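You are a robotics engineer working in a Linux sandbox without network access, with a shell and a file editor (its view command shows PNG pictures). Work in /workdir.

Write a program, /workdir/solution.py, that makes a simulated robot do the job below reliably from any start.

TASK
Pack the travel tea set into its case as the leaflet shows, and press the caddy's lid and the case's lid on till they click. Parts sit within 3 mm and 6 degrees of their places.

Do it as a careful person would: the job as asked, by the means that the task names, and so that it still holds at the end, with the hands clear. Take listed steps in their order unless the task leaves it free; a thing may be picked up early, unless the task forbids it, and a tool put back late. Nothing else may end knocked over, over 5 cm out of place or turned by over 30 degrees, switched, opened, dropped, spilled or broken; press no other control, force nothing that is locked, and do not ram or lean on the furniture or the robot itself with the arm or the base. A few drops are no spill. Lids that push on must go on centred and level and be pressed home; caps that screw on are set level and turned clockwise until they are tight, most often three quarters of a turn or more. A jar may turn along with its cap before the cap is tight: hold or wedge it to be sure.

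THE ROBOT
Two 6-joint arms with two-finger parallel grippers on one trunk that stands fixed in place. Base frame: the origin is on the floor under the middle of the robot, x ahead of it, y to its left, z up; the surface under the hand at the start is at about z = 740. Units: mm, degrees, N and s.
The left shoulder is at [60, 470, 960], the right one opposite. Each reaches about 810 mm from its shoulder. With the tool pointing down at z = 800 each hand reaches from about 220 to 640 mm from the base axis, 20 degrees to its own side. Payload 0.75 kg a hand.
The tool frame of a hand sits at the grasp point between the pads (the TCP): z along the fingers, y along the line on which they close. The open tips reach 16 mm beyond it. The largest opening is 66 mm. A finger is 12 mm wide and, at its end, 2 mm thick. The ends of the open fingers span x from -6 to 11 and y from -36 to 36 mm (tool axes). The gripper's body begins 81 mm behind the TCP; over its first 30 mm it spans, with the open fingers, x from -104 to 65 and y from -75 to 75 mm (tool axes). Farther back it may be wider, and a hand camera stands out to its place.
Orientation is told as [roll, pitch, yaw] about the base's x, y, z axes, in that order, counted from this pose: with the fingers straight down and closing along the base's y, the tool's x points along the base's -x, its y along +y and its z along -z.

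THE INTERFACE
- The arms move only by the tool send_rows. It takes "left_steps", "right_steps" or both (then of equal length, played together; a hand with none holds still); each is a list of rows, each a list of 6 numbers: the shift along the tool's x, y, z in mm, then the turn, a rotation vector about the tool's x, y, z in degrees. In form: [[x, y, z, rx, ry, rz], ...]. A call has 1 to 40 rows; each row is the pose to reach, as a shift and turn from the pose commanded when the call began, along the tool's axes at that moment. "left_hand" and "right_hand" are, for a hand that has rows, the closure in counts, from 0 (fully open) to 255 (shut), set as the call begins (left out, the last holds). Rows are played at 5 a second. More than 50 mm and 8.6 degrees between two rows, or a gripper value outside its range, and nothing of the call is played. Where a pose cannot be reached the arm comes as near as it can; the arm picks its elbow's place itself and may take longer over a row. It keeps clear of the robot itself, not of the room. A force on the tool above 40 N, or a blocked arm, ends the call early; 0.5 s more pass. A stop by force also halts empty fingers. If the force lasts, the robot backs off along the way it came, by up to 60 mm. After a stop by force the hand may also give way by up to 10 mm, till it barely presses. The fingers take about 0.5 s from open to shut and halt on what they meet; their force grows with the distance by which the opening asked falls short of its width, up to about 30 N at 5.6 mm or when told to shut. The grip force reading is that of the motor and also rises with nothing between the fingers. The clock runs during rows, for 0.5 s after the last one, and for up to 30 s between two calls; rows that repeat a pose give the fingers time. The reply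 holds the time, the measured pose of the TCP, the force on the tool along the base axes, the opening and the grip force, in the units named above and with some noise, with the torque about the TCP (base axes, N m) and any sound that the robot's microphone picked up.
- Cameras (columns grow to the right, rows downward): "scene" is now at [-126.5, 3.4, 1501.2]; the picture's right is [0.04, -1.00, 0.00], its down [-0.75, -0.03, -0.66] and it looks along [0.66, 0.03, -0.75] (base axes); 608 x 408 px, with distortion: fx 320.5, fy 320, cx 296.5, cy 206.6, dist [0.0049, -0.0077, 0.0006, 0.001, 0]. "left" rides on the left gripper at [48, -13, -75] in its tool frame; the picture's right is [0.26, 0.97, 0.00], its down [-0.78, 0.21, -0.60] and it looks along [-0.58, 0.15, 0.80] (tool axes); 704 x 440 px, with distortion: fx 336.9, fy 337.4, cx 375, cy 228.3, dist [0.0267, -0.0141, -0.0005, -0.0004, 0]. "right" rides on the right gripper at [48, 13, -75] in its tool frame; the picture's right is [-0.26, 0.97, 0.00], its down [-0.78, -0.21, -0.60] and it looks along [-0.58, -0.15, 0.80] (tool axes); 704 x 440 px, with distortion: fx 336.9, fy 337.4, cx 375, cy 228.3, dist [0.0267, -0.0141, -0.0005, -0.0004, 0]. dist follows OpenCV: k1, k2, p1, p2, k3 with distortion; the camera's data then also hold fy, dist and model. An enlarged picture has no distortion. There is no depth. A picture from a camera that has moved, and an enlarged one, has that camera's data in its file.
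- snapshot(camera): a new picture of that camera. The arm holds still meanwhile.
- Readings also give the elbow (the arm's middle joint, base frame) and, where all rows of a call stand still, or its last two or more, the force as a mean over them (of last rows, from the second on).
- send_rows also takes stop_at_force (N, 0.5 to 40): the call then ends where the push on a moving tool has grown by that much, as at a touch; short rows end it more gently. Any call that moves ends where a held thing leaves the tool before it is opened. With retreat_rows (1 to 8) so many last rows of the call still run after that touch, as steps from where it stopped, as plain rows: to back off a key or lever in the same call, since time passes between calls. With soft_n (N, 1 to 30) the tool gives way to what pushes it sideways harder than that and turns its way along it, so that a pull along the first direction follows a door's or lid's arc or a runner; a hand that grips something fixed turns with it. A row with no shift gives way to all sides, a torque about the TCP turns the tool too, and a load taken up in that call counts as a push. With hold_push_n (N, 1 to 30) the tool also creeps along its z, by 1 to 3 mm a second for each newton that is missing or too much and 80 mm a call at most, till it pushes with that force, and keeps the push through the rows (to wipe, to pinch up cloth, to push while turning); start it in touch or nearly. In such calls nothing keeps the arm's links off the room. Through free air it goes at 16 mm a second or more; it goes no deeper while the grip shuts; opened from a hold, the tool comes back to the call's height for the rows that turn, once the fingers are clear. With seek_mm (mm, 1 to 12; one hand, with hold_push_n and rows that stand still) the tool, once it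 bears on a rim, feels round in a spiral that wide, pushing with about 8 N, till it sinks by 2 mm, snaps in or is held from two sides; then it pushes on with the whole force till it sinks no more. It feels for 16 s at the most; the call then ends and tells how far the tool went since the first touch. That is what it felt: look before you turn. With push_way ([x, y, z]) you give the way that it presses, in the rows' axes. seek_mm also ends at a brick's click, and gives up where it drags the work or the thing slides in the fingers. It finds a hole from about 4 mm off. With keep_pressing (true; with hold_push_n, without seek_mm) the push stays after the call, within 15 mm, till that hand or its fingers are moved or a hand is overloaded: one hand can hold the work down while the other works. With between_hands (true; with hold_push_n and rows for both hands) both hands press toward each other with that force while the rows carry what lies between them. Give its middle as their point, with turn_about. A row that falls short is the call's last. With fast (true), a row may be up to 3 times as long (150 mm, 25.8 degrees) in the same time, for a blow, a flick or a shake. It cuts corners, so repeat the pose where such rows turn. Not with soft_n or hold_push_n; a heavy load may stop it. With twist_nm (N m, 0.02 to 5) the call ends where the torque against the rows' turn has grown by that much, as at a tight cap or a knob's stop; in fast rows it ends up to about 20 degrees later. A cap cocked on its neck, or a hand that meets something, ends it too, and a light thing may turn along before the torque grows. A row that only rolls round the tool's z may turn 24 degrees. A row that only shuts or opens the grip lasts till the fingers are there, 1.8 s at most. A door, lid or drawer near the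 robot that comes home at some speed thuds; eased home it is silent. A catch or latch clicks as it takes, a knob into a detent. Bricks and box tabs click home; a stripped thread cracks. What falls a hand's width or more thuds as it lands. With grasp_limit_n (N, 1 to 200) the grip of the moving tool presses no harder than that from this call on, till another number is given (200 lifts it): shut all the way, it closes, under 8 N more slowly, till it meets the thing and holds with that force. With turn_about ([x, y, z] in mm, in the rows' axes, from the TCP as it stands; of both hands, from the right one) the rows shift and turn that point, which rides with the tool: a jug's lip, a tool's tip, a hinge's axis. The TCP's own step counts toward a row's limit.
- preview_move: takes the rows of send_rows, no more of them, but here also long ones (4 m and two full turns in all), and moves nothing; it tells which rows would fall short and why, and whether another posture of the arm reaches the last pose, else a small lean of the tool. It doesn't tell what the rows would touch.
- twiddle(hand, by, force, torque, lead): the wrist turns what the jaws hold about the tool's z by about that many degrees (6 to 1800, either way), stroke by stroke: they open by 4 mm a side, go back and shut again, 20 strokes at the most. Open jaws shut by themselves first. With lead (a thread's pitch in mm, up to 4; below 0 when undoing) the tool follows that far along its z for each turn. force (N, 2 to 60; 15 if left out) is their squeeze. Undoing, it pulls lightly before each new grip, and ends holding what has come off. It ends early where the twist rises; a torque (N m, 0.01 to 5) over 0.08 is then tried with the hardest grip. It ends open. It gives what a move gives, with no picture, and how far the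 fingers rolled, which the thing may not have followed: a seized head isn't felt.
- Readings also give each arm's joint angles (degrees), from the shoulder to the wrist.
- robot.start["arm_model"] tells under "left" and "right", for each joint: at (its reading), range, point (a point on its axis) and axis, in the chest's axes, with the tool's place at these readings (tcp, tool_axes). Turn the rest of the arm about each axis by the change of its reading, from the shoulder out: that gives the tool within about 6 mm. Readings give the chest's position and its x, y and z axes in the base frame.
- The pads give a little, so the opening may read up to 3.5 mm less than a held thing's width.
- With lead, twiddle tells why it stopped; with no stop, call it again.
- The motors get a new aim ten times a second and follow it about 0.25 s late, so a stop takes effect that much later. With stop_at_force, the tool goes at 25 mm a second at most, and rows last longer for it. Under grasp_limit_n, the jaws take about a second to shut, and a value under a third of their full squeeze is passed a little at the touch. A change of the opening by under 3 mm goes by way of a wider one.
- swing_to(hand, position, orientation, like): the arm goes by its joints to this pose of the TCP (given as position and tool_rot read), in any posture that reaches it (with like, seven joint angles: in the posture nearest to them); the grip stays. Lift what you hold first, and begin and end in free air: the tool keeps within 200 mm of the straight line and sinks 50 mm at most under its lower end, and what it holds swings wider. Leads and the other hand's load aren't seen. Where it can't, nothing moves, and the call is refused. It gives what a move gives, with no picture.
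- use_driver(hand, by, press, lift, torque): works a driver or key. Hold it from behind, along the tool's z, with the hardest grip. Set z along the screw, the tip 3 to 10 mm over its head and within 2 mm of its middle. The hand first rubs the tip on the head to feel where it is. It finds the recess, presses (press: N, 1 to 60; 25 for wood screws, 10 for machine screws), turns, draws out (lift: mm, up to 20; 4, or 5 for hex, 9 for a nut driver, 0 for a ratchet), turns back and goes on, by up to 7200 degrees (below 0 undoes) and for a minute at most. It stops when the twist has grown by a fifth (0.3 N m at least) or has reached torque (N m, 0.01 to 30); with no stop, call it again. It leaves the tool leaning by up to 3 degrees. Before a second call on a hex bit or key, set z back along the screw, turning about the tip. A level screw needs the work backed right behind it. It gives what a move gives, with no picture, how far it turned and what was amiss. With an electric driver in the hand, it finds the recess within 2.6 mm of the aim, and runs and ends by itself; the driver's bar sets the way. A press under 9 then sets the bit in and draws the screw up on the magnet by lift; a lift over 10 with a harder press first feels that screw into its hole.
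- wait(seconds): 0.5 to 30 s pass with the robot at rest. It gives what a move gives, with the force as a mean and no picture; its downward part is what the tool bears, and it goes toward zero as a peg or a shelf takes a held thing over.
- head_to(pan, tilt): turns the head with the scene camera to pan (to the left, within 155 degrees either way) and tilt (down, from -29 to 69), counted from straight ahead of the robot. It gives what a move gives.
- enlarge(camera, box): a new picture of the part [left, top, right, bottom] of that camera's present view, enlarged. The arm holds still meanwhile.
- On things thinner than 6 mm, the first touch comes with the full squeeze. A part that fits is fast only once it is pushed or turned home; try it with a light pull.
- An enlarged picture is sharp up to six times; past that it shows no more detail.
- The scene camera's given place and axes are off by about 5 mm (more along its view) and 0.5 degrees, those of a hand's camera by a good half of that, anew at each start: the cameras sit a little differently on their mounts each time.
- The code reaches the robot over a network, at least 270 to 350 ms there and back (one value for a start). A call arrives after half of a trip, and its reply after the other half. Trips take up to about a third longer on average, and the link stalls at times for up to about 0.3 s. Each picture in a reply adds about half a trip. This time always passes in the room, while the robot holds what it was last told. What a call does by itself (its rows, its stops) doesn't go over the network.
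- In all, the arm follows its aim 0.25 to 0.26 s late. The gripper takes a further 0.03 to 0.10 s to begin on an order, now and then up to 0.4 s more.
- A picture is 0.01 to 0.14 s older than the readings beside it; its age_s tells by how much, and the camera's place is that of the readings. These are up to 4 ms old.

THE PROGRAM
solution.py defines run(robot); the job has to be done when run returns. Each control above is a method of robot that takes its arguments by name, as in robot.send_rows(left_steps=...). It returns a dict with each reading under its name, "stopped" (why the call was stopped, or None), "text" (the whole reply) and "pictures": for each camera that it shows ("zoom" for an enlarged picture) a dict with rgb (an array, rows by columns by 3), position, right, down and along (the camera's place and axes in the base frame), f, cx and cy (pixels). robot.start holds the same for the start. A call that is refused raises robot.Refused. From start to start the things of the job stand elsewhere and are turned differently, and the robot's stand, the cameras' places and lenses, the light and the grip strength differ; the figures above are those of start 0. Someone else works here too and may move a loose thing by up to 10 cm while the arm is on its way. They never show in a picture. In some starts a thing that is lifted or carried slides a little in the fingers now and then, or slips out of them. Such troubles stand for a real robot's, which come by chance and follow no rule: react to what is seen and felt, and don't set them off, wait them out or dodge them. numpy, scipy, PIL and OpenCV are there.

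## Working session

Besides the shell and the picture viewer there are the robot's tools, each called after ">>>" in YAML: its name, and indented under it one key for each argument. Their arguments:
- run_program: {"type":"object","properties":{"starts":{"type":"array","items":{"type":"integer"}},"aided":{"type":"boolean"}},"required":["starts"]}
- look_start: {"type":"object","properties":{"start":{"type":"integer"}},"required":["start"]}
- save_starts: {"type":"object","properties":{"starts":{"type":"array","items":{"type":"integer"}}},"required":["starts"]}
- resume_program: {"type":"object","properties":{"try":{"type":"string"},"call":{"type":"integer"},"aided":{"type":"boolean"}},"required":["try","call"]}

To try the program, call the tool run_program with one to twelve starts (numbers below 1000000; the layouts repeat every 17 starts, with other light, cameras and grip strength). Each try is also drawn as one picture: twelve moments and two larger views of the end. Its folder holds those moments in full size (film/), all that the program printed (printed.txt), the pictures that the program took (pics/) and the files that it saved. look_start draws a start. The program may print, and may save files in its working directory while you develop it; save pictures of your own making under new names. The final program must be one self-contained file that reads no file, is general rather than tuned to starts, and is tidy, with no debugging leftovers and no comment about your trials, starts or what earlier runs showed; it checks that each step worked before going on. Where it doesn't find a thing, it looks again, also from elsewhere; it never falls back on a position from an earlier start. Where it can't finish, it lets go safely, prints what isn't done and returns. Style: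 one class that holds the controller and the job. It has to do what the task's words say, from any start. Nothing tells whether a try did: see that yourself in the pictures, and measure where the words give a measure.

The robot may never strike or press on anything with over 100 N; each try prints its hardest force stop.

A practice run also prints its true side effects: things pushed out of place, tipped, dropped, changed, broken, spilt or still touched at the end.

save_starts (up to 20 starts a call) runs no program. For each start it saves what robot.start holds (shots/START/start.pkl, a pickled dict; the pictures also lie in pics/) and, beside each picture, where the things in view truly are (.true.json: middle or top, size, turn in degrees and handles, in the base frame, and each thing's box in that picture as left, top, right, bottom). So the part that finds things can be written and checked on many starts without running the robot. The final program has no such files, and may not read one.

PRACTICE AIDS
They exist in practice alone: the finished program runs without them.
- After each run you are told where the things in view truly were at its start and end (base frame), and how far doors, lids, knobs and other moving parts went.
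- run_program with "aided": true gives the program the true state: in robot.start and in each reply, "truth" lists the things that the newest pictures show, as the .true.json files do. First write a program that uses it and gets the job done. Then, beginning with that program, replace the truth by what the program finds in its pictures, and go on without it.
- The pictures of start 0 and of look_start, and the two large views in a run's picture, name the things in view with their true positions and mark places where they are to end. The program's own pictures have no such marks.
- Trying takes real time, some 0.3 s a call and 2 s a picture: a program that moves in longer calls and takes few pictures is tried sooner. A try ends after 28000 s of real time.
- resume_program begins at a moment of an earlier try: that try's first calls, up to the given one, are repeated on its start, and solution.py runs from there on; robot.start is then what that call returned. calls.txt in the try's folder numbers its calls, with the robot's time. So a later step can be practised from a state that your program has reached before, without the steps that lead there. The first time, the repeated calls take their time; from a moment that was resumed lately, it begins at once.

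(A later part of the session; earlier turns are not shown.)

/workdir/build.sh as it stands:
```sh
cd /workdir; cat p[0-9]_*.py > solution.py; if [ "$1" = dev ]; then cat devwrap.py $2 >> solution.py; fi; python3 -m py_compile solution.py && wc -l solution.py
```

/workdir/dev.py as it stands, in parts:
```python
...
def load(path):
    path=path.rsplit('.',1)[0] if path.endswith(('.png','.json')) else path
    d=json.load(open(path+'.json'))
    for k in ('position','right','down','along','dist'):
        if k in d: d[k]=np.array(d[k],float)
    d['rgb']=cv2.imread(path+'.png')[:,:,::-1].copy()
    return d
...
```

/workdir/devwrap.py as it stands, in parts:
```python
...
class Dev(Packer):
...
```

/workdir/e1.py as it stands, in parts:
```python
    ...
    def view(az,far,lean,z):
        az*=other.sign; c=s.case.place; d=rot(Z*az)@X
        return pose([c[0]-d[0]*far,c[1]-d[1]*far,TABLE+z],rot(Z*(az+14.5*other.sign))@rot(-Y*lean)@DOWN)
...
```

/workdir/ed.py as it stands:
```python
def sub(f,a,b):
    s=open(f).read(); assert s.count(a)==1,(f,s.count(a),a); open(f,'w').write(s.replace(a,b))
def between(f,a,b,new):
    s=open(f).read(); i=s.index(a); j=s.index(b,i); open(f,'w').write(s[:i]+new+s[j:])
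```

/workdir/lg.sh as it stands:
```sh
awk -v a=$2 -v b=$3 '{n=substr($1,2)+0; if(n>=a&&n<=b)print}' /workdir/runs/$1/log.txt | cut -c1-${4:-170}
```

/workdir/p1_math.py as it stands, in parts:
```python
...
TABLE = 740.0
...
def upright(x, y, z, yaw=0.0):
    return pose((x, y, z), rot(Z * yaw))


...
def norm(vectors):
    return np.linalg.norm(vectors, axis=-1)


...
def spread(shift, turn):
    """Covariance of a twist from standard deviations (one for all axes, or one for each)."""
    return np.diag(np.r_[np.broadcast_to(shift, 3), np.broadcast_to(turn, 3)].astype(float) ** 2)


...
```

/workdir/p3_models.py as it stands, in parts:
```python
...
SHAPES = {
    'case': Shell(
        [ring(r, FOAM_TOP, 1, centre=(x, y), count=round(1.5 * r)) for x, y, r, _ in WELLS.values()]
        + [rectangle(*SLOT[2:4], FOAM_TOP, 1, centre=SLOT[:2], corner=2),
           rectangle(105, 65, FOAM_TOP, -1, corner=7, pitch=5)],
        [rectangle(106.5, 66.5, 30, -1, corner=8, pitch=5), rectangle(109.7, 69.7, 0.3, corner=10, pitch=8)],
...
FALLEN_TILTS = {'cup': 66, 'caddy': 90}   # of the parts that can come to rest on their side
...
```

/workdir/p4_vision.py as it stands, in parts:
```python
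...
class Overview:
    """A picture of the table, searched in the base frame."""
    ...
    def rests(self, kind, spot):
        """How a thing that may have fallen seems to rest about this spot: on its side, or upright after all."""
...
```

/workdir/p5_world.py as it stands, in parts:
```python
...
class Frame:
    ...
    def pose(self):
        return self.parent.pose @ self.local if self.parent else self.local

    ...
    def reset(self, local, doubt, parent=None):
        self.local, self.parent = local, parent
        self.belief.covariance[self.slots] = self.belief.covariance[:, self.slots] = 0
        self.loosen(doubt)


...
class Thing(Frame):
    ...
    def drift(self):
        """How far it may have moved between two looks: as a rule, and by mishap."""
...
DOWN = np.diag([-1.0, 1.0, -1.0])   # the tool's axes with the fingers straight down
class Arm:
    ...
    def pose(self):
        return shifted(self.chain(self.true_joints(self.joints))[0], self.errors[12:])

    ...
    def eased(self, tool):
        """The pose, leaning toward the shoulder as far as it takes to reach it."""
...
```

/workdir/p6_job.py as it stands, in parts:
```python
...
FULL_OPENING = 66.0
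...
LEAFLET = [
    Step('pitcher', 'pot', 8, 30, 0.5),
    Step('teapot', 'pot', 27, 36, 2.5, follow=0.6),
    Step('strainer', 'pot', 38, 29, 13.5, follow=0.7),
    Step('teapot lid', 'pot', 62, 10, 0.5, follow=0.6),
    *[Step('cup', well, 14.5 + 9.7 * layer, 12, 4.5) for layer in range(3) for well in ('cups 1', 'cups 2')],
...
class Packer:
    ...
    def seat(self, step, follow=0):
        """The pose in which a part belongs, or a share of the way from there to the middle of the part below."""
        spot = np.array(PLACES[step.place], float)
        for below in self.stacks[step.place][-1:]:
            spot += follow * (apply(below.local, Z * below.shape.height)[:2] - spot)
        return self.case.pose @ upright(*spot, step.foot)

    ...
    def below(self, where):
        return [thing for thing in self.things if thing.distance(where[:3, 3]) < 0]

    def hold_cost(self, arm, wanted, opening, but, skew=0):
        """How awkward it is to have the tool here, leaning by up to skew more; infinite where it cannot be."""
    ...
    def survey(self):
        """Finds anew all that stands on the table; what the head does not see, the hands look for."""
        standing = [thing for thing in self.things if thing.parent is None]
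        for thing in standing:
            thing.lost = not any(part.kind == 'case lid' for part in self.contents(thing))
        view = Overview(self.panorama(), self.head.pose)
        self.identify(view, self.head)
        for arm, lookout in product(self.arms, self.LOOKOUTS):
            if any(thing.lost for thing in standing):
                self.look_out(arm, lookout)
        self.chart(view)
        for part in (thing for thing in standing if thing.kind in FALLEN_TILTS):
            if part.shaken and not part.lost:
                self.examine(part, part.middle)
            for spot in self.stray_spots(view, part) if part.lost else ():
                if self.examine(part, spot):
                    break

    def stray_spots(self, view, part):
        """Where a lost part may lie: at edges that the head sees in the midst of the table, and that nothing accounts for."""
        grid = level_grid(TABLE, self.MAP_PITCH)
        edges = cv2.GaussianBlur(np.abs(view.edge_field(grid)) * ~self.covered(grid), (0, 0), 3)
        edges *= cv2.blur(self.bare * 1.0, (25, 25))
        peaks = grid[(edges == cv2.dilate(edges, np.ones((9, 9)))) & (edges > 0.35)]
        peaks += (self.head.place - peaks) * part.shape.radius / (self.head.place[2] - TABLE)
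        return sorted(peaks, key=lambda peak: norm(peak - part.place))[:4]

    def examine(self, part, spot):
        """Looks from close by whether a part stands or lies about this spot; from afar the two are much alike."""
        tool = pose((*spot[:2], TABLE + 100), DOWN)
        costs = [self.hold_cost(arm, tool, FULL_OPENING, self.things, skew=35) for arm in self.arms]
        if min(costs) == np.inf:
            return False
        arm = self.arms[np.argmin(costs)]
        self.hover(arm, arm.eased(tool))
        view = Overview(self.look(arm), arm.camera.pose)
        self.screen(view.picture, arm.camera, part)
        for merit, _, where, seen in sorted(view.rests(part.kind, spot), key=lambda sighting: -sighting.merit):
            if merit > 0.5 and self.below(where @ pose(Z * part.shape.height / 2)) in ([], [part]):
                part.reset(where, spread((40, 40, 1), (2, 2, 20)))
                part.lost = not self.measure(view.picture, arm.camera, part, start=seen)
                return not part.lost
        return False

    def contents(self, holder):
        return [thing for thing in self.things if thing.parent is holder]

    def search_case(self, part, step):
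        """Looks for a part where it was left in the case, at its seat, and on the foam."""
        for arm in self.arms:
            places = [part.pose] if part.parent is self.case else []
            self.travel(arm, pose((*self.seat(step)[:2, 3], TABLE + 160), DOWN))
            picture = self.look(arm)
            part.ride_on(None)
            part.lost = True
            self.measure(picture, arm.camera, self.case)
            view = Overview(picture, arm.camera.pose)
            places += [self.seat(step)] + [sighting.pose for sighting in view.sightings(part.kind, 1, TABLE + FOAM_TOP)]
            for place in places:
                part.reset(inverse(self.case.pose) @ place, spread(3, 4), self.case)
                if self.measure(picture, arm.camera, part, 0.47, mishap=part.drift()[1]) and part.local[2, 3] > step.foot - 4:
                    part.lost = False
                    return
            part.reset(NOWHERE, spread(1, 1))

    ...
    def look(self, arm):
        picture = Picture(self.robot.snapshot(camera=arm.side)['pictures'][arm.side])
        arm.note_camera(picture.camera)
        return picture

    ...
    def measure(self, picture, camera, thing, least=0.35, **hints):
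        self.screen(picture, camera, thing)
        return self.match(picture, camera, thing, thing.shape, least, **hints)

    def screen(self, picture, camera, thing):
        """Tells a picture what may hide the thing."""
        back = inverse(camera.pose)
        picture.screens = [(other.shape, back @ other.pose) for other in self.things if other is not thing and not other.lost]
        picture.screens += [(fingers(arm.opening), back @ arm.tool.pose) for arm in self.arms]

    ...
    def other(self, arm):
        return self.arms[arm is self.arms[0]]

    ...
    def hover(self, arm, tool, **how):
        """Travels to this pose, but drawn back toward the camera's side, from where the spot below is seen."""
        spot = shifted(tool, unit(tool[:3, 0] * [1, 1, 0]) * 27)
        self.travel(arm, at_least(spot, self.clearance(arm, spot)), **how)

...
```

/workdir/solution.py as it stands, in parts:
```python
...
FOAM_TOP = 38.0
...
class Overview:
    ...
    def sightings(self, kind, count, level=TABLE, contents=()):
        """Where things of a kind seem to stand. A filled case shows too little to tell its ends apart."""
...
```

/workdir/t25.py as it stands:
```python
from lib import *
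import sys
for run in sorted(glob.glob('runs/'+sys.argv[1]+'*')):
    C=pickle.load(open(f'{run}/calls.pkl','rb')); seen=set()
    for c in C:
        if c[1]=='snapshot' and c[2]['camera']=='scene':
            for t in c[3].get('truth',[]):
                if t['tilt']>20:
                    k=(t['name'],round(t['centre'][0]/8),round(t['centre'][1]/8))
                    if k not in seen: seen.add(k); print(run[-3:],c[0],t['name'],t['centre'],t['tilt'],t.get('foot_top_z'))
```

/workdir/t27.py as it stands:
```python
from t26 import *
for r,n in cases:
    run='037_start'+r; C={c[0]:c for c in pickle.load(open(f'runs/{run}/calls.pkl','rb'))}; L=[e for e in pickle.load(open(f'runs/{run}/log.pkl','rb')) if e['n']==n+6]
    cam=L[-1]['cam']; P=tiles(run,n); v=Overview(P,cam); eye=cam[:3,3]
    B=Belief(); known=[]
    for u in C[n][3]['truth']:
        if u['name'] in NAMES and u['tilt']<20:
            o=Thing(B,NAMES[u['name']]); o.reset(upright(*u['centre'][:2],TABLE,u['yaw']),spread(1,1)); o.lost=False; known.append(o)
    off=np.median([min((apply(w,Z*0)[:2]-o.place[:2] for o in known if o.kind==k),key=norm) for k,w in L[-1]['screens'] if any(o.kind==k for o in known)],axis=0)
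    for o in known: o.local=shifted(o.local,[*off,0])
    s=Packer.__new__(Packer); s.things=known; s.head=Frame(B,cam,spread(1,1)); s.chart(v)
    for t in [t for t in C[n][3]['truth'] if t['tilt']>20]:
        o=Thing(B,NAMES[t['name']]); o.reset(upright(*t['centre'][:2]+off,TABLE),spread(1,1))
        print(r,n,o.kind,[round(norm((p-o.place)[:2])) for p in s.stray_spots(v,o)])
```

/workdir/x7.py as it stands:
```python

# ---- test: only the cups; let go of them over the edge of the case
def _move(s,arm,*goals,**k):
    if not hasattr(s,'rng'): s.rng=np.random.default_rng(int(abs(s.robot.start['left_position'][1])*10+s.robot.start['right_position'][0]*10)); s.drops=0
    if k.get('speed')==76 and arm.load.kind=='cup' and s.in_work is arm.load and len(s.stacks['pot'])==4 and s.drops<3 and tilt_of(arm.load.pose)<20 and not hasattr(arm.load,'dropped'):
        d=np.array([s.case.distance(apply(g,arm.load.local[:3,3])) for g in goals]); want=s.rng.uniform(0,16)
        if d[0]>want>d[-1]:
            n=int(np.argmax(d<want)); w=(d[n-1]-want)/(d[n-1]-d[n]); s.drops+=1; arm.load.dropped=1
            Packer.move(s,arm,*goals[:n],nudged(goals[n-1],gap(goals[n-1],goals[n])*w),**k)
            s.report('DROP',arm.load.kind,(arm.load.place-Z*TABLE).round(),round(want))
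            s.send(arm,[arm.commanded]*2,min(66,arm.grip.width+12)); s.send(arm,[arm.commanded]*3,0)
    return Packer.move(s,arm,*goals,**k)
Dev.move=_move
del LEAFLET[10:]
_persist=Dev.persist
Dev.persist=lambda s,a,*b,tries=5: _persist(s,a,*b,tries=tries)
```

```bash
cd /workdir && cat > e_.py <<'EOF'
from ed import *
f='p6_job.py'
between(f,"        for part in (thing for thing in standing if thing.kind in FALLEN_TILTS):","    def stray_spots",'''        for part in standing:
            if part.kind in FALLEN_TILTS and (part.shaken or part.lost):
                for spot in [part.middle] + (self.stray_spots(view, part) if part.lost else []):
                    if self.examine(part, spot):
                        break

''')
between(f,"    def examine(self, part, spot):","    def contents(self, holder):",'''    def examine(self, part, spot):
        """Looks from two sides whether a part stands or lies about this spot; from afar the two are much alike."""
        tools = [upright(*spot[:2], TABLE + 100, yaw) @ pose(rotation=DOWN) for yaw in (-30, 30)]
        costs = [sum(self.hold_cost(arm, tool, FULL_OPENING, self.things, skew=35) for tool in tools) for arm in self.arms]
        if min(costs) == np.inf:
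            return False
        arm, views = self.arms[np.argmin(costs)], []
        for tool in tools:
            self.hover(arm, arm.eased(tool))
            views.append(Overview(self.look(arm), arm.camera.pose))
            self.screen(views[-1].picture, arm.camera, part)
        for merit, _, where, seen in sorted(views[1].rests(part.kind, spot), key=lambda sighting: -sighting.merit):
            free = self.below(where @ pose(Z * part.shape.height / 2)) in ([], [part])
            if merit > 0.5 and free and views[0].shows(part.kind, where):
                part.reset(where, spread((40, 40, 1), (2, 2, 20)))
                part.lost = not self.measure(views[1].picture, arm.camera, part, start=seen)
                return not part.lost
        return False

''')
sub(f,'''                if self.measure(picture, arm.camera, part, 0.47, mishap=part.drift()[1]) and part.local[2, 3] > step.foot - 4:
                    part.lost = False
                    return
''','''                seen = self.measure(picture, arm.camera, part, 0.47, mishap=part.drift()[1])
                packed = [other for other in self.contents(self.case) if other.kind == part.kind and other is not part]
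                if seen and part.local[2, 3] > step.foot - 4 and all(norm(other.place - part.place) > 5 for other in packed):
                    part.lost = False
                    return
''')
f='p4_vision.py'
open(f,'a').write('''
    def shows(self, kind, where):
        fit = self.picture.fit(SHAPES[kind], self.back @ where, spread(1.5, 2))
        return fit is not None and fit.score > 0.47
''')
sub('x7.py',"del LEAFLET[10:]\n","_pack=Dev.pack\nDev.pack=lambda s,step: None if LEAFLET.index(step)>=10 else _pack(s,step)\n")
EOF
python3 e_.py && bash build.sh dev x7.py
```

```text
1850 solution.py
```

>>> run_program:
  starts: [250,251,252,253,254,255]
  aided: true

```text
start 250: the program ran to its end; ended at 961 s after 536 calls; force stops 0; side effects: none; picture: runs/041_start250/film.png
truly, at the start (base frame, mm): fitted travel case middle [559.0, 38.0, 759.0], turned 90.0 degrees; glass pitcher middle [345.0, -234.0, 767.0], turned -56.0 degrees; travel teapot middle [404.0, -336.0, 763.0], turned 179.0 degrees; china strainer middle [445.0, -443.0, 755.0], turned -99.0 degrees; travel teapot lid middle [399.0, -99.0, 754.0], turned 43.0 degrees; travel cup middle [398.0, 231.0, 755.0], turned -62.0 degrees; travel cup middle [620.0, 428.0, 755.0], turned 86.0 degrees; travel cup middle [501.0, 292.0, 755.0], turned 111.0 degrees; travel cup middle [412.0, 143.0, 755.0], turned -168.0 degrees; travel cup middle [478.0, 426.0, 755.0], turned -63.0 degrees; travel cup middle [532.0, 202.0, 755.0], turned 92.0 degrees; pocket caddy middle [314.0, 290.0, 769.0], turned -67.0 degrees; clay persimmon middle [359.0, 400.0, 755.0], turned 158.0 degrees; bamboo leaf scoop middle [386.0, 65.0, 748.0], turned -8.0 degrees; pocket caddy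 lid middle [330.0, 131.0, 748.0], turned -22.0 degrees; travel case lid middle [631.0, -225.0, 786.0], turned -161.0 degrees
truly, at the end (base frame, mm): fitted travel case middle [366.0, 10.0, 759.0], turned 90.0 degrees; glass pitcher middle [346.0, -51.0, 775.0], turned -36.0 degrees; travel teapot middle [346.0, -51.0, 790.0], turned -145.0 degrees; travel teapot lid middle [345.0, -52.0, 816.0], turned 45.0 degrees; travel cup middle [333.0, 21.0, 769.0], turned -68.0 degrees; travel cup middle [332.0, 81.0, 789.0], turned 28.0 degrees; travel cup middle [332.0, 22.0, 779.0], turned 125.0 degrees; travel cup middle [332.0, 80.0, 779.0], turned 176.0 degrees; travel cup middle [332.0, 22.0, 789.0], turned -126.0 degrees; travel cup middle [333.0, 81.0, 769.0], turned 37.0 degrees; pocket caddy middle [314.0, 290.0, 769.0], turned -67.0 degrees; clay persimmon middle [359.0, 400.0, 755.0], turned 158.0 degrees; bamboo leaf scoop middle [550.0, 508.0, 748.0], turned 4.0 degrees; pocket caddy lid middle [581.0, 329.0, 748.0], turned 5.0 degrees; travel case lid middle [631.0, -225.0, 786.0], turned -161.0 degrees; red tea bar middle [405.0, 695.0, 752.0], turned -3.0 degrees
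[99] setback: the cup is not where it was.
[283] DROP cup [326. 125.  72.] 8
[285] setback: the cup slipped out of the fingers.
[334] setback: the cup slipped out of the fingers.
[361] DROP cup [328. 133.  73.] 15
[363] setback: the cup slipped out of the fingers.
[415] DROP cup [325. 125.  72.] 7
[417] setback: the cup slipped out of the fingers.

start 251: the program ran to its end; ended at 828 s after 465 calls; force stops 0; side effects: none; picture: runs/041_start251/film.png
truly, at the start (base frame, mm): fitted travel case middle [558.0, 63.0, 759.0], turned 100.0 degrees; glass pitcher middle [431.0, -369.0, 767.0], turned 78.0 degrees; travel teapot middle [331.0, -9.0, 763.0], turned -89.0 degrees; china strainer middle [334.0, -376.0, 755.0], turned 175.0 degrees; travel teapot lid middle [352.0, 110.0, 754.0], turned 49.0 degrees; travel cup middle [550.0, 244.0, 755.0], turned -103.0 degrees; travel cup middle [402.0, 429.0, 755.0], turned -2.0 degrees; travel cup middle [546.0, 575.0, 755.0], turned -61.0 degrees; travel cup middle [573.0, 354.0, 755.0], turned -122.0 degrees; travel cup middle [414.0, 299.0, 755.0], turned 166.0 degrees; travel cup middle [510.0, 476.0, 755.0], turned -76.0 degrees; pocket caddy middle [606.0, 441.0, 769.0], turned 161.0 degrees; clay persimmon middle [404.0, 193.0, 755.0], turned 176.0 degrees; bamboo leaf scoop middle [383.0, -110.0, 748.0], turned -81.0 degrees; pocket caddy lid middle [338.0, 256.0, 748.0], turned 1.0 degrees; travel case lid middle [619.0, -267.0, 786.0], turned -118.0 degrees
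truly, at the end (base frame, mm): fitted travel case middle [367.0, 10.0, 759.0], turned 90.0 degrees; glass pitcher middle [347.0, -52.0, 775.0], turned 115.0 degrees; travel teapot middle [347.0, -51.0, 790.0], turned -88.0 degrees; travel teapot lid middle [346.0, -52.0, 816.0], turned 34.0 degrees; travel cup middle [332.0, 82.0, 769.0], turned -115.0 degrees; travel cup middle [333.0, 82.0, 779.0], turned -56.0 degrees; travel cup middle [333.0, 81.0, 789.0], turned -125.0 degrees; travel cup middle [333.0, 20.0, 779.0], turned 153.0 degrees; travel cup middle [333.0, 21.0, 769.0], turned 169.0 degrees; travel cup middle [334.0, 21.0, 789.0], turned -138.0 degrees; pocket caddy middle [606.0, 441.0, 769.0], turned 161.0 degrees; clay persimmon middle [404.0, 193.0, 755.0], turned 176.0 degrees; bamboo leaf scoop middle [358.0, -188.0, 748.0], turned -136.0 degrees; pocket caddy lid middle [338.0, 256.0, 748.0], turned 1.0 degrees; travel case lid middle [619.0, -267.0, 786.0], turned -118.0 degrees
[232] DROP cup [330. 121.  53.] 3
[234] setback: the cup slipped out of the fingers.
[288] DROP cup [327. 128.  56.] 10
[290] setback: the cup slipped out of the fingers.
[340] DROP cup [442.  60.  68.] 4
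[342] setback: the cup slipped out of the fingers.

start 252: the program ran to its end; ended at 732 s after 343 calls; force stops 0; side effects: none; picture: runs/041_start252/film.png
truly, at the start (base frame, mm): fitted travel case middle [567.0, 12.0, 759.0], turned -167.0 degrees; glass pitcher middle [299.0, -49.0, 767.0], turned -104.0 degrees; travel teapot middle [336.0, -200.0, 763.0], turned -137.0 degrees; china strainer middle [376.0, -343.0, 755.0], turned -124.0 degrees; travel teapot lid middle [291.0, 66.0, 754.0], turned -107.0 degrees; travel cup middle [286.0, 317.0, 755.0], turned 13.0 degrees; travel cup middle [409.0, 172.0, 755.0], turned -73.0 degrees; travel cup middle [544.0, 348.0, 755.0], turned 57.0 degrees; travel cup middle [412.0, 346.0, 755.0], turned 125.0 degrees; travel cup middle [546.0, 450.0, 755.0], turned 110.0 degrees; travel cup middle [452.0, 526.0, 755.0], turned -86.0 degrees; pocket caddy middle [555.0, 163.0, 769.0], turned -25.0 degrees; clay persimmon middle [366.0, 493.0, 755.0], turned -69.0 degrees; bamboo leaf scoop middle [304.0, 229.0, 748.0], turned -32.0 degrees; pocket caddy lid middle [282.0, 439.0, 748.0], turned 70.0 degrees; travel case lid middle [558.0, -183.0, 786.0], turned -173.0 degrees
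truly, at the end (base frame, mm): fitted travel case middle [367.0, 7.0, 759.0], turned -89.0 degrees; glass pitcher middle [387.0, 68.0, 775.0], turned -37.0 degrees; travel teapot middle [387.0, 69.0, 790.0], turned -59.0 degrees; china strainer middle [387.0, 67.0, 793.0], turned -56.0 degrees; travel teapot lid middle [387.0, 68.0, 816.0], turned -92.0 degrees; travel cup middle [286.0, 317.0, 755.0], turned 13.0 degrees; travel cup middle [504.0, 110.0, 755.0], turned -101.0 degrees; travel cup middle [544.0, 348.0, 755.0], turned 57.0 degrees; travel cup middle [412.0, 346.0, 755.0], turned 125.0 degrees; travel cup middle [546.0, 450.0, 755.0], turned 110.0 degrees; travel cup middle [452.0, 526.0, 755.0], turned -86.0 degrees; pocket caddy middle [555.0, 163.0, 769.0], turned -25.0 degrees; clay persimmon middle [366.0, 493.0, 755.0], turned -69.0 degrees; bamboo leaf scoop middle [304.0, 229.0, 748.0], turned -32.0 degrees; pocket caddy lid middle [282.0, 439.0, 748.0], turned 70.0 degrees; travel case lid middle [558.0, -183.0, 786.0], turned -173.0 degrees
[247] DROP cup [437. 110. 104.] 5
[249] setback: the cup slipped out of the fingers.
[308] dislodge cup [740. 222. 796.]
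[308] setback: the cup could not be taken where it was.
[319] dislodge cup [740. 220. 799.]
[319] setback: the cup could not be taken where it was.
[330] dislodge cup [740. 220. 799.]
[330] setback: the cup could not be taken where it was.
[341] dislodge cup [740. 220. 798.]
[341] setback: the cup could not be taken where it was.
[341] giving up: the cup could not be taken where it was. Not done: cup, cup

start 253: the program ran to its end; ended at 894 s after 491 calls; force stops 0; side effects: none; picture: runs/041_start253/film.png
truly, at the start (base frame, mm): fitted travel case middle [552.0, -26.0, 759.0], turned -92.0 degrees; glass pitcher middle [327.0, -133.0, 767.0], turned 100.0 degrees; travel teapot middle [550.0, -461.0, 763.0], turned 166.0 degrees; china strainer middle [364.0, -322.0, 755.0], turned 4.0 degrees; travel teapot lid middle [373.0, -22.0, 754.0], turned 121.0 degrees; travel cup middle [392.0, 89.0, 755.0], turned -116.0 degrees; travel cup middle [608.0, 235.0, 755.0], turned -86.0 degrees; travel cup middle [525.0, 330.0, 755.0], turned -10.0 degrees; travel cup middle [500.0, 159.0, 755.0], turned -159.0 degrees; travel cup middle [330.0, 379.0, 755.0], turned 34.0 degrees; travel cup middle [429.0, 442.0, 755.0], turned 22.0 degrees; pocket caddy middle [442.0, 245.0, 769.0], turned 161.0 degrees; clay persimmon middle [310.0, 83.0, 755.0], turned 84.0 degrees; bamboo leaf scoop middle [308.0, 231.0, 748.0], turned -102.0 degrees; pocket caddy lid middle [533.0, 236.0, 748.0], turned -171.0 degrees; travel case lid middle [564.0, -285.0, 786.0], turned 9.0 degrees
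truly, at the end (base frame, mm): fitted travel case middle [364.0, 37.0, 759.0], turned -90.0 degrees; glass pitcher middle [385.0, 99.0, 775.0], turned 133.0 degrees; travel teapot middle [384.0, 98.0, 790.0], turned -112.0 degrees; travel teapot lid middle [384.0, 98.0, 816.0], turned 104.0 degrees; travel cup middle [398.0, -35.0, 769.0], turned -171.0 degrees; travel cup middle [397.0, 25.0, 779.0], turned -173.0 degrees; travel cup middle [397.0, -35.0, 779.0], turned -59.0 degrees; travel cup middle [396.0, 25.0, 769.0], turned 109.0 degrees; travel cup middle [398.0, 25.0, 789.0], turned -12.0 degrees; travel cup middle [397.0, -35.0, 789.0], turned -37.0 degrees; pocket caddy middle [442.0, 245.0, 769.0], turned 161.0 degrees; clay persimmon middle [372.0, 211.0, 755.0], turned 120.0 degrees; bamboo leaf scoop middle [308.0, 231.0, 748.0], turned -102.0 degrees; pocket caddy lid middle [533.0, 236.0, 748.0], turned -171.0 degrees; travel case lid middle [564.0, -285.0, 786.0], turned 9.0 degrees; red tea bar middle [405.0, 695.0, 752.0], turned -3.0 degrees
[257] DROP cup [445.  46.  94.] 11
[259] setback: the cup slipped out of the fingers.
[310] DROP cup [442.  36.  62.] 5
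[312] setback: the cup slipped out of the fingers.
[370] DROP cup [439.  39.  98.] 4
[372] setback: the cup slipped out of the fingers.

start 254: the program ran to its end; ended at 2035 s after 801 calls; force stops 0; side effects: travel cup2 on the floor; picture: runs/041_start254/film.png
truly, at the start (base frame, mm): fitted travel case middle [553.0, 14.0, 759.0], turned -100.0 degrees; glass pitcher middle [367.0, -435.0, 767.0], turned 17.0 degrees; travel teapot middle [342.0, -233.0, 763.0], turned -62.0 degrees; china strainer middle [554.0, -174.0, 755.0], turned 74.0 degrees; travel teapot lid middle [319.0, -101.0, 754.0], turned -179.0 degrees; travel cup middle [324.0, 278.0, 755.0], turned 13.0 degrees; travel cup middle [602.0, 212.0, 755.0], turned 22.0 degrees; travel cup middle [367.0, 166.0, 755.0], turned 122.0 degrees; travel cup middle [406.0, -113.0, 755.0], turned 112.0 degrees; travel cup middle [402.0, 379.0, 755.0], turned -144.0 degrees; travel cup middle [509.0, 294.0, 755.0], turned -71.0 degrees; pocket caddy middle [523.0, 206.0, 769.0], turned -89.0 degrees; clay persimmon middle [590.0, 415.0, 755.0], turned -88.0 degrees; bamboo leaf scoop middle [380.0, 27.0, 748.0], turned 34.0 degrees; pocket caddy lid middle [514.0, 378.0, 748.0], turned -41.0 degrees; travel case lid middle [541.0, -383.0, 786.0], turned -178.0 degrees
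truly, at the end (base frame, mm): fitted travel case middle [364.0, 13.0, 759.0], turned -91.0 degrees; glass pitcher middle [385.0, 74.0, 775.0], turned 115.0 degrees; travel teapot middle [385.0, 73.0, 790.0], turned 2.0 degrees; travel teapot lid middle [385.0, 74.0, 816.0], turned -165.0 degrees; travel cup middle [529.0, 73.0, 755.0], turned -137.0 degrees; travel cup middle [602.0, 212.0, 755.0], turned 22.0 degrees; travel cup middle [397.0, 1.0, 769.0], turned -104.0 degrees; travel cup middle [402.0, 379.0, 755.0], turned -144.0 degrees; travel cup middle [509.0, 294.0, 755.0], turned -71.0 degrees; pocket caddy middle [523.0, 206.0, 769.0], turned -89.0 degrees; clay persimmon middle [590.0, 415.0, 755.0], turned -88.0 degrees; bamboo leaf scoop middle [471.0, 474.0, 748.0], turned 1.0 degrees; pocket caddy lid middle [514.0, 378.0, 748.0], turned -41.0 degrees; travel case lid middle [541.0, -383.0, 786.0], turned -178.0 degrees; red tea bar middle [405.0, 695.0, 752.0], turned -3.0 degrees; blue tea bar middle [482.0, 695.0, 752.0], turned 3.0 degrees
[248] DROP cup [378. 122. 104.] 0
[250] setback: the cup slipped out of the fingers.
[328] DROP cup [443.  47. 107.] 6
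[330] setback: the cup slipped out of the fingers.
[429] DROP cup [438. -16.  56.] 0
[431] setback: the cup slipped out of the fingers.
[500] dislodge cup [468. -17. 760.]
[509] setback: the cup could not be taken where it was.
[619] setback: the cup is not where it was.
[664] setback: the cup is not where it was.
[709] setback: the cup is not where it was.
[754] setback: the cup is not where it was.
[799] setback: the cup is not where it was.
[799] giving up: the cup is not where it was. Not done: cup, cup, cup, cup,

start 255: the program ran to its end; ended at 1243 s after 619 calls; force stops 0; side effects: none; picture: runs/041_start255/film.png
truly, at the start (base frame, mm): fitted travel case middle [525.0, -20.0, 759.0], turned -90.0 degrees; glass pitcher middle [369.0, -205.0, 767.0], turned -94.0 degrees; travel teapot middle [378.0, -345.0, 763.0], turned -100.0 degrees; china strainer middle [418.0, -506.0, 755.0], turned -179.0 degrees; travel teapot lid middle [352.0, -73.0, 754.0], turned -162.0 degrees; travel cup middle [652.0, 153.0, 755.0], turned 75.0 degrees; travel cup middle [426.0, 393.0, 755.0], turned -159.0 degrees; travel cup middle [525.0, 281.0, 755.0], turned -41.0 degrees; travel cup middle [372.0, 109.0, 755.0], turned -96.0 degrees; travel cup middle [316.0, 384.0, 755.0], turned -176.0 degrees; travel cup middle [522.0, 387.0, 755.0], turned 65.0 degrees; pocket caddy middle [323.0, 227.0, 769.0], turned -166.0 degrees; clay persimmon middle [375.0, 42.0, 755.0], turned 166.0 degrees; bamboo leaf scoop middle [296.0, -252.0, 748.0], turned -100.0 degrees; pocket caddy lid middle [441.0, 250.0, 748.0], turned -180.0 degrees; travel case lid middle [582.0, -300.0, 786.0], turned 158.0 degrees
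truly, at the end (base frame, mm): fitted travel case middle [364.0, 12.0, 759.0], turned -89.0 degrees; glass pitcher middle [382.0, 73.0, 775.0], turned -34.0 degrees; travel teapot middle [383.0, 73.0, 790.0], turned -40.0 degrees; travel teapot lid middle [383.0, 73.0, 816.0], turned -162.0 degrees; travel cup middle [396.0, 0.0, 779.0], turned 0.0 degrees; travel cup middle [396.0, 1.0, 789.0], turned 157.0 degrees; travel cup middle [396.0, -61.0, 769.0], turned 0.0 degrees; travel cup middle [397.0, 0.0, 769.0], turned 90.0 degrees; travel cup middle [396.0, -60.0, 779.0], turned 109.0 degrees; travel cup middle [396.0, -59.0, 789.0], turned 19.0 degrees; pocket caddy middle [323.0, 227.0, 769.0], turned -166.0 degrees; clay persimmon middle [392.0, 186.0, 755.0], turned -175.0 degrees; bamboo leaf scoop middle [296.0, -252.0, 748.0], turned -100.0 degrees; pocket caddy lid middle [441.0, 250.0, 748.0], turned -180.0 degrees; travel case lid middle [582.0, -300.0, 786.0], turned 158.0 degrees; red tea bar middle [405.0, 695.0, 752.0], turned -3.0 degrees
[251] DROP cup [437.  33. 105.] 2
[253] setback: the cup slipped out of the fingers.
[294] dislodge cup [458.  31. 760.]
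[301] setback: the cup could not be taken where it was.
[413] DROP cup [452. -12.  58.] 15
[415] setback: the cup slipped out of the fingers.
[491] DROP cup [448.  20.  92.] 13
[493] setback: the cup slipped out of the fingers.
```

```bash
cd /workdir; python3 t25.py 041; python3 - <<'EOF'
import pickle
C=pickle.load(open('/workdir/runs/041_start254/calls.pkl','rb')); seen=set()
for c in C:
    if c[3].get('heard'): print(c[0],c[1],c[3]['heard'])
    for t in c[3].get('truth',[]):
        if t['name']=='travel cup' and t['centre'][2]<700 and not seen: seen.add(1); print(c[0],t['centre'])
EOF
bash lg.sh 041_start254 248 665 120 | grep "examine.*True\|DROP\|dislodge\|pushed\|grasp\|setback\|HEARD" | head -30; bash lg.sh 041_start252 249 309 130 | grep -v identify | head -12
```

```text
252 252 travel cup [504.0, 110.0, 755.0] 180 [740.0, 770.0]
254 333 travel cup [529.0, 73.0, 755.0] 180 [740.0, 770.0]
254 434 travel cup [464.0, -17.0, 759.0] 66 [730.0, 789.0]
254 514 travel cup [467.0, 24.0, 759.0] 67 [725.0, 793.0]
255 256 travel cup [456.0, 32.0, 759.0] 66 [723.0, 796.0]
255 305 travel cup [454.0, 73.0, 759.0] 67 [720.0, 798.0]
249 [160.0, 217.0, 162.0]
250 send_rows thud
[248 461s] DROP cup [378. 122. 104.] 0
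[250 464s]   HEARD thud
[250 464s] setback: the cup slipped out of the fingers.
[313 679s]   grasp cup [327. 277.] left lean 5 cost 3
[328 714s] DROP cup [443.  47. 107.] 6
[330 717s] setback: the cup slipped out of the fingers.
[417 1012s]   grasp cup [ 524. -253.] right lean 0 cost 10
[429 1037s] DROP cup [438. -16.  56.] 0
[431 1041s] setback: the cup slipped out of the fingers.
[470 1149s]     examine cup [ 256. -188.] True cup 0.54/49 [-214.3 -151.5  1.5] t66/66
[478 1182s]     examine cup [474. -19.] True cup 0.58/53 [ 4.4 -0.3 0.9] t66/66
[500 1252s] dislodge cup [468. -17. 760.]
[509 1286s]   pushed [ 9. 51. -0.]
[509 1286s] setback: the cup could not be taken where it was.
[550 1386s]     examine cup [ 249. -169.] True cup 0.63/69 [-228.9 -163.3  0.8] t68/67
[556 1405s]     examine cup [477.  34.] True cup 0.69/48 [ 4.4 -0.4 0.7] t67/67
[562 1424s]     examine cup [ 250. -334.] True cup 0.64/67 [-228.5 -327.4  0.8] t68/67
[562 1424s]   grasp cup [459.  17.] left lean 40 cost 179
[586 1476s]   grasp cup [439. 193.] left lean 5 cost 3
[615 1523s]   grasp cup [ 224. -140.] right lean 35 cost 132
[619 1533s] setback: the cup is not where it was.
[658 1621s]     examine cup [ 238. -140.] True cup 0.53/47 [-160.3 -113.1  -8.7] t66/0
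[662 1634s]     examine cup [ 238. -304.] True cup 0.51/45 [-160.1 -285.3  -8.7] t67/0
[662 1634s]   grasp cup [ 223. -112.] right lean 35 cost 147
[664 1644s] setback: the cup is not where it was.
[249 451s] setback: the cup slipped out of the fingers.
[290 566s]     examine cup [438. 109.] False 
[294 586s]     examine cup [503. 116.] False 
[298 606s]     examine cup [483. 304.] False 
[302 626s]     examine cup [358. 299.] False 
[306 643s]     examine cup [208. 145.] False 
[308 656s]   MOVED [ 3.   3.4 -3.3 24.8  2.3  0. ] 0.32 0.75
[308 656s]   sits cup [334.9 224.4  28.1] 24.9
[308 656s] dislodge cup [740. 222. 796.]
[308 656s]   pushed [0. 0. 0.]
[308 656s] setback: the cup could not be taken where it was.
```

```bash
cd /workdir && cat > e_.py <<'EOF'
from ed import *
f='p6_job.py'
sub(f,"        edges *= cv2.blur(self.bare * 1.0, (25, 25))\n","        edges *= cv2.blur(self.bare * 1.0, (25, 25)) > 0.7\n")
sub(f,'''            places += [self.seat(step)] + [sighting.pose for sighting in view.sightings(part.kind, 1, TABLE + FOAM_TOP)]
''','''            on_foam = [sighting.pose for sighting in view.sightings(part.kind, 1, TABLE + FOAM_TOP)]
            places += [self.seat(step)] + [place for place in on_foam if self.case in self.below(place)]
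''')
EOF
python3 e_.py && OMP_NUM_THREADS=1 python3 t27.py && bash build.sh && awk 'length>130' solution.py; diff <(cat bak8/solution_final.py) solution.py | grep '^[<>]' | wc -l; sed -n '/def survey/,/def contents/p' solution.py
```

```text
226 91 caddy [15, 76, 114, 116]
226 220 cup [31, 147, 151, 151]
227 122 caddy [11, 122, 207, 226]
227 215 cup [36, 149, 164, 205]
228 55 cup [42, 169, 186, 198]
228 122 caddy [11, 147, 180, 186]
228 212 cup [21, 167, 188, 190]
229 55 cup [24, 147, 153, 158]
229 154 caddy [4, 136, 150, 157]
229 285 cup [32, 54, 96, 97]
229 285 caddy [4, 98, 115, 135]
230 56 cup [31, 73, 102, 104]
230 154 cup [31, 76, 108, 108]
230 154 caddy [10, 105, 111, 120]
230 276 cup [36, 74, 106, 110]
230 276 cup [26, 81, 83, 184]
231 56 cup [28, 176, 243, 254]
231 150 cup [32, 179, 245, 252]
231 150 caddy [19, 128, 169, 170]
231 340 cup [27, 141, 168, 190]
231 340 cup [31, 179, 225, 245]
231 340 caddy [19, 128, 169, 171]
1730 solution.py
147
    def survey(self):
        """Finds anew all that stands on the table; what the head does not see, the hands look for."""
        standing = [thing for thing in self.things if thing.parent is None]
        for thing in standing:
            thing.lost = not any(part.kind == 'case lid' for part in self.contents(thing))
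        view = Overview(self.panorama(), self.head.pose)
        self.identify(view, self.head)
        for arm, lookout in product(self.arms, self.LOOKOUTS):
            if any(thing.lost for thing in standing):
                self.look_out(arm, lookout)
        self.chart(view)
        for part in standing:
            if part.kind in FALLEN_TILTS and (part.shaken or part.lost):
                for spot in [part.middle] + (self.stray_spots(view, part) if part.lost else []):
                    if self.examine(part, spot):
                        break

    def stray_spots(self, view, part):
        """Where a lost part may lie: at edges that the head sees in the midst of the table, and that nothing accounts for."""
        grid = level_grid(TABLE, self.MAP_PITCH)
        edges = cv2.GaussianBlur(np.abs(view.edge_field(grid)) * ~self.covered(grid), (0, 0), 3)
        edges *= cv2.blur(self.bare * 1.0, (25, 25)) > 0.7
        peaks = grid[(edges == cv2.dilate(edges, np.ones((9, 9)))) & (edges > 0.35)]
        peaks += (self.head.place - peaks) * part.shape.radius / (self.head.place[2] - TABLE)
        return sorted(peaks, key=lambda peak: norm(peak - part.place))[:4]

    def examine(self, part, spot):
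        """Looks from two sides whether a part stands or lies about this spot; from afar the two are much alike."""
        tools = [upright(*spot[:2], TABLE + 100, yaw) @ pose(rotation=DOWN) for yaw in (-30, 30)]
        costs = [sum(self.hold_cost(arm, tool, FULL_OPENING, self.things, skew=35) for tool in tools) for arm in self.arms]
        if min(costs) == np.inf:
            return False
        arm, views = self.arms[np.argmin(costs)], []
        for tool in tools:
            self.hover(arm, arm.eased(tool))
            views.append(Overview(self.look(arm), arm.camera.pose))
            self.screen(views[-1].picture, arm.camera, part)
        for merit, _, where, seen in sorted(views[1].rests(part.kind, spot), key=lambda sighting: -sighting.merit):
            free = self.below(where @ pose(Z * part.shape.height / 2)) in ([], [part])
            if merit > 0.5 and free and views[0].shows(part.kind, where):
                part.reset(where, spread((40, 40, 1), (2, 2, 20)))
                part.lost = not self.measure(views[1].picture, arm.camera, part, start=seen)
                return not part.lost
        return False

    def contents(self, holder):
```

```bash
cd /workdir && mkdir -p bak10 && cp p[0-9]_*.py bak10/ && cp solution.py bak10/solution_final.py; grep -n "truth\|open(\|pickle\|Dev" solution.py | head
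```

```text
(no output)
```

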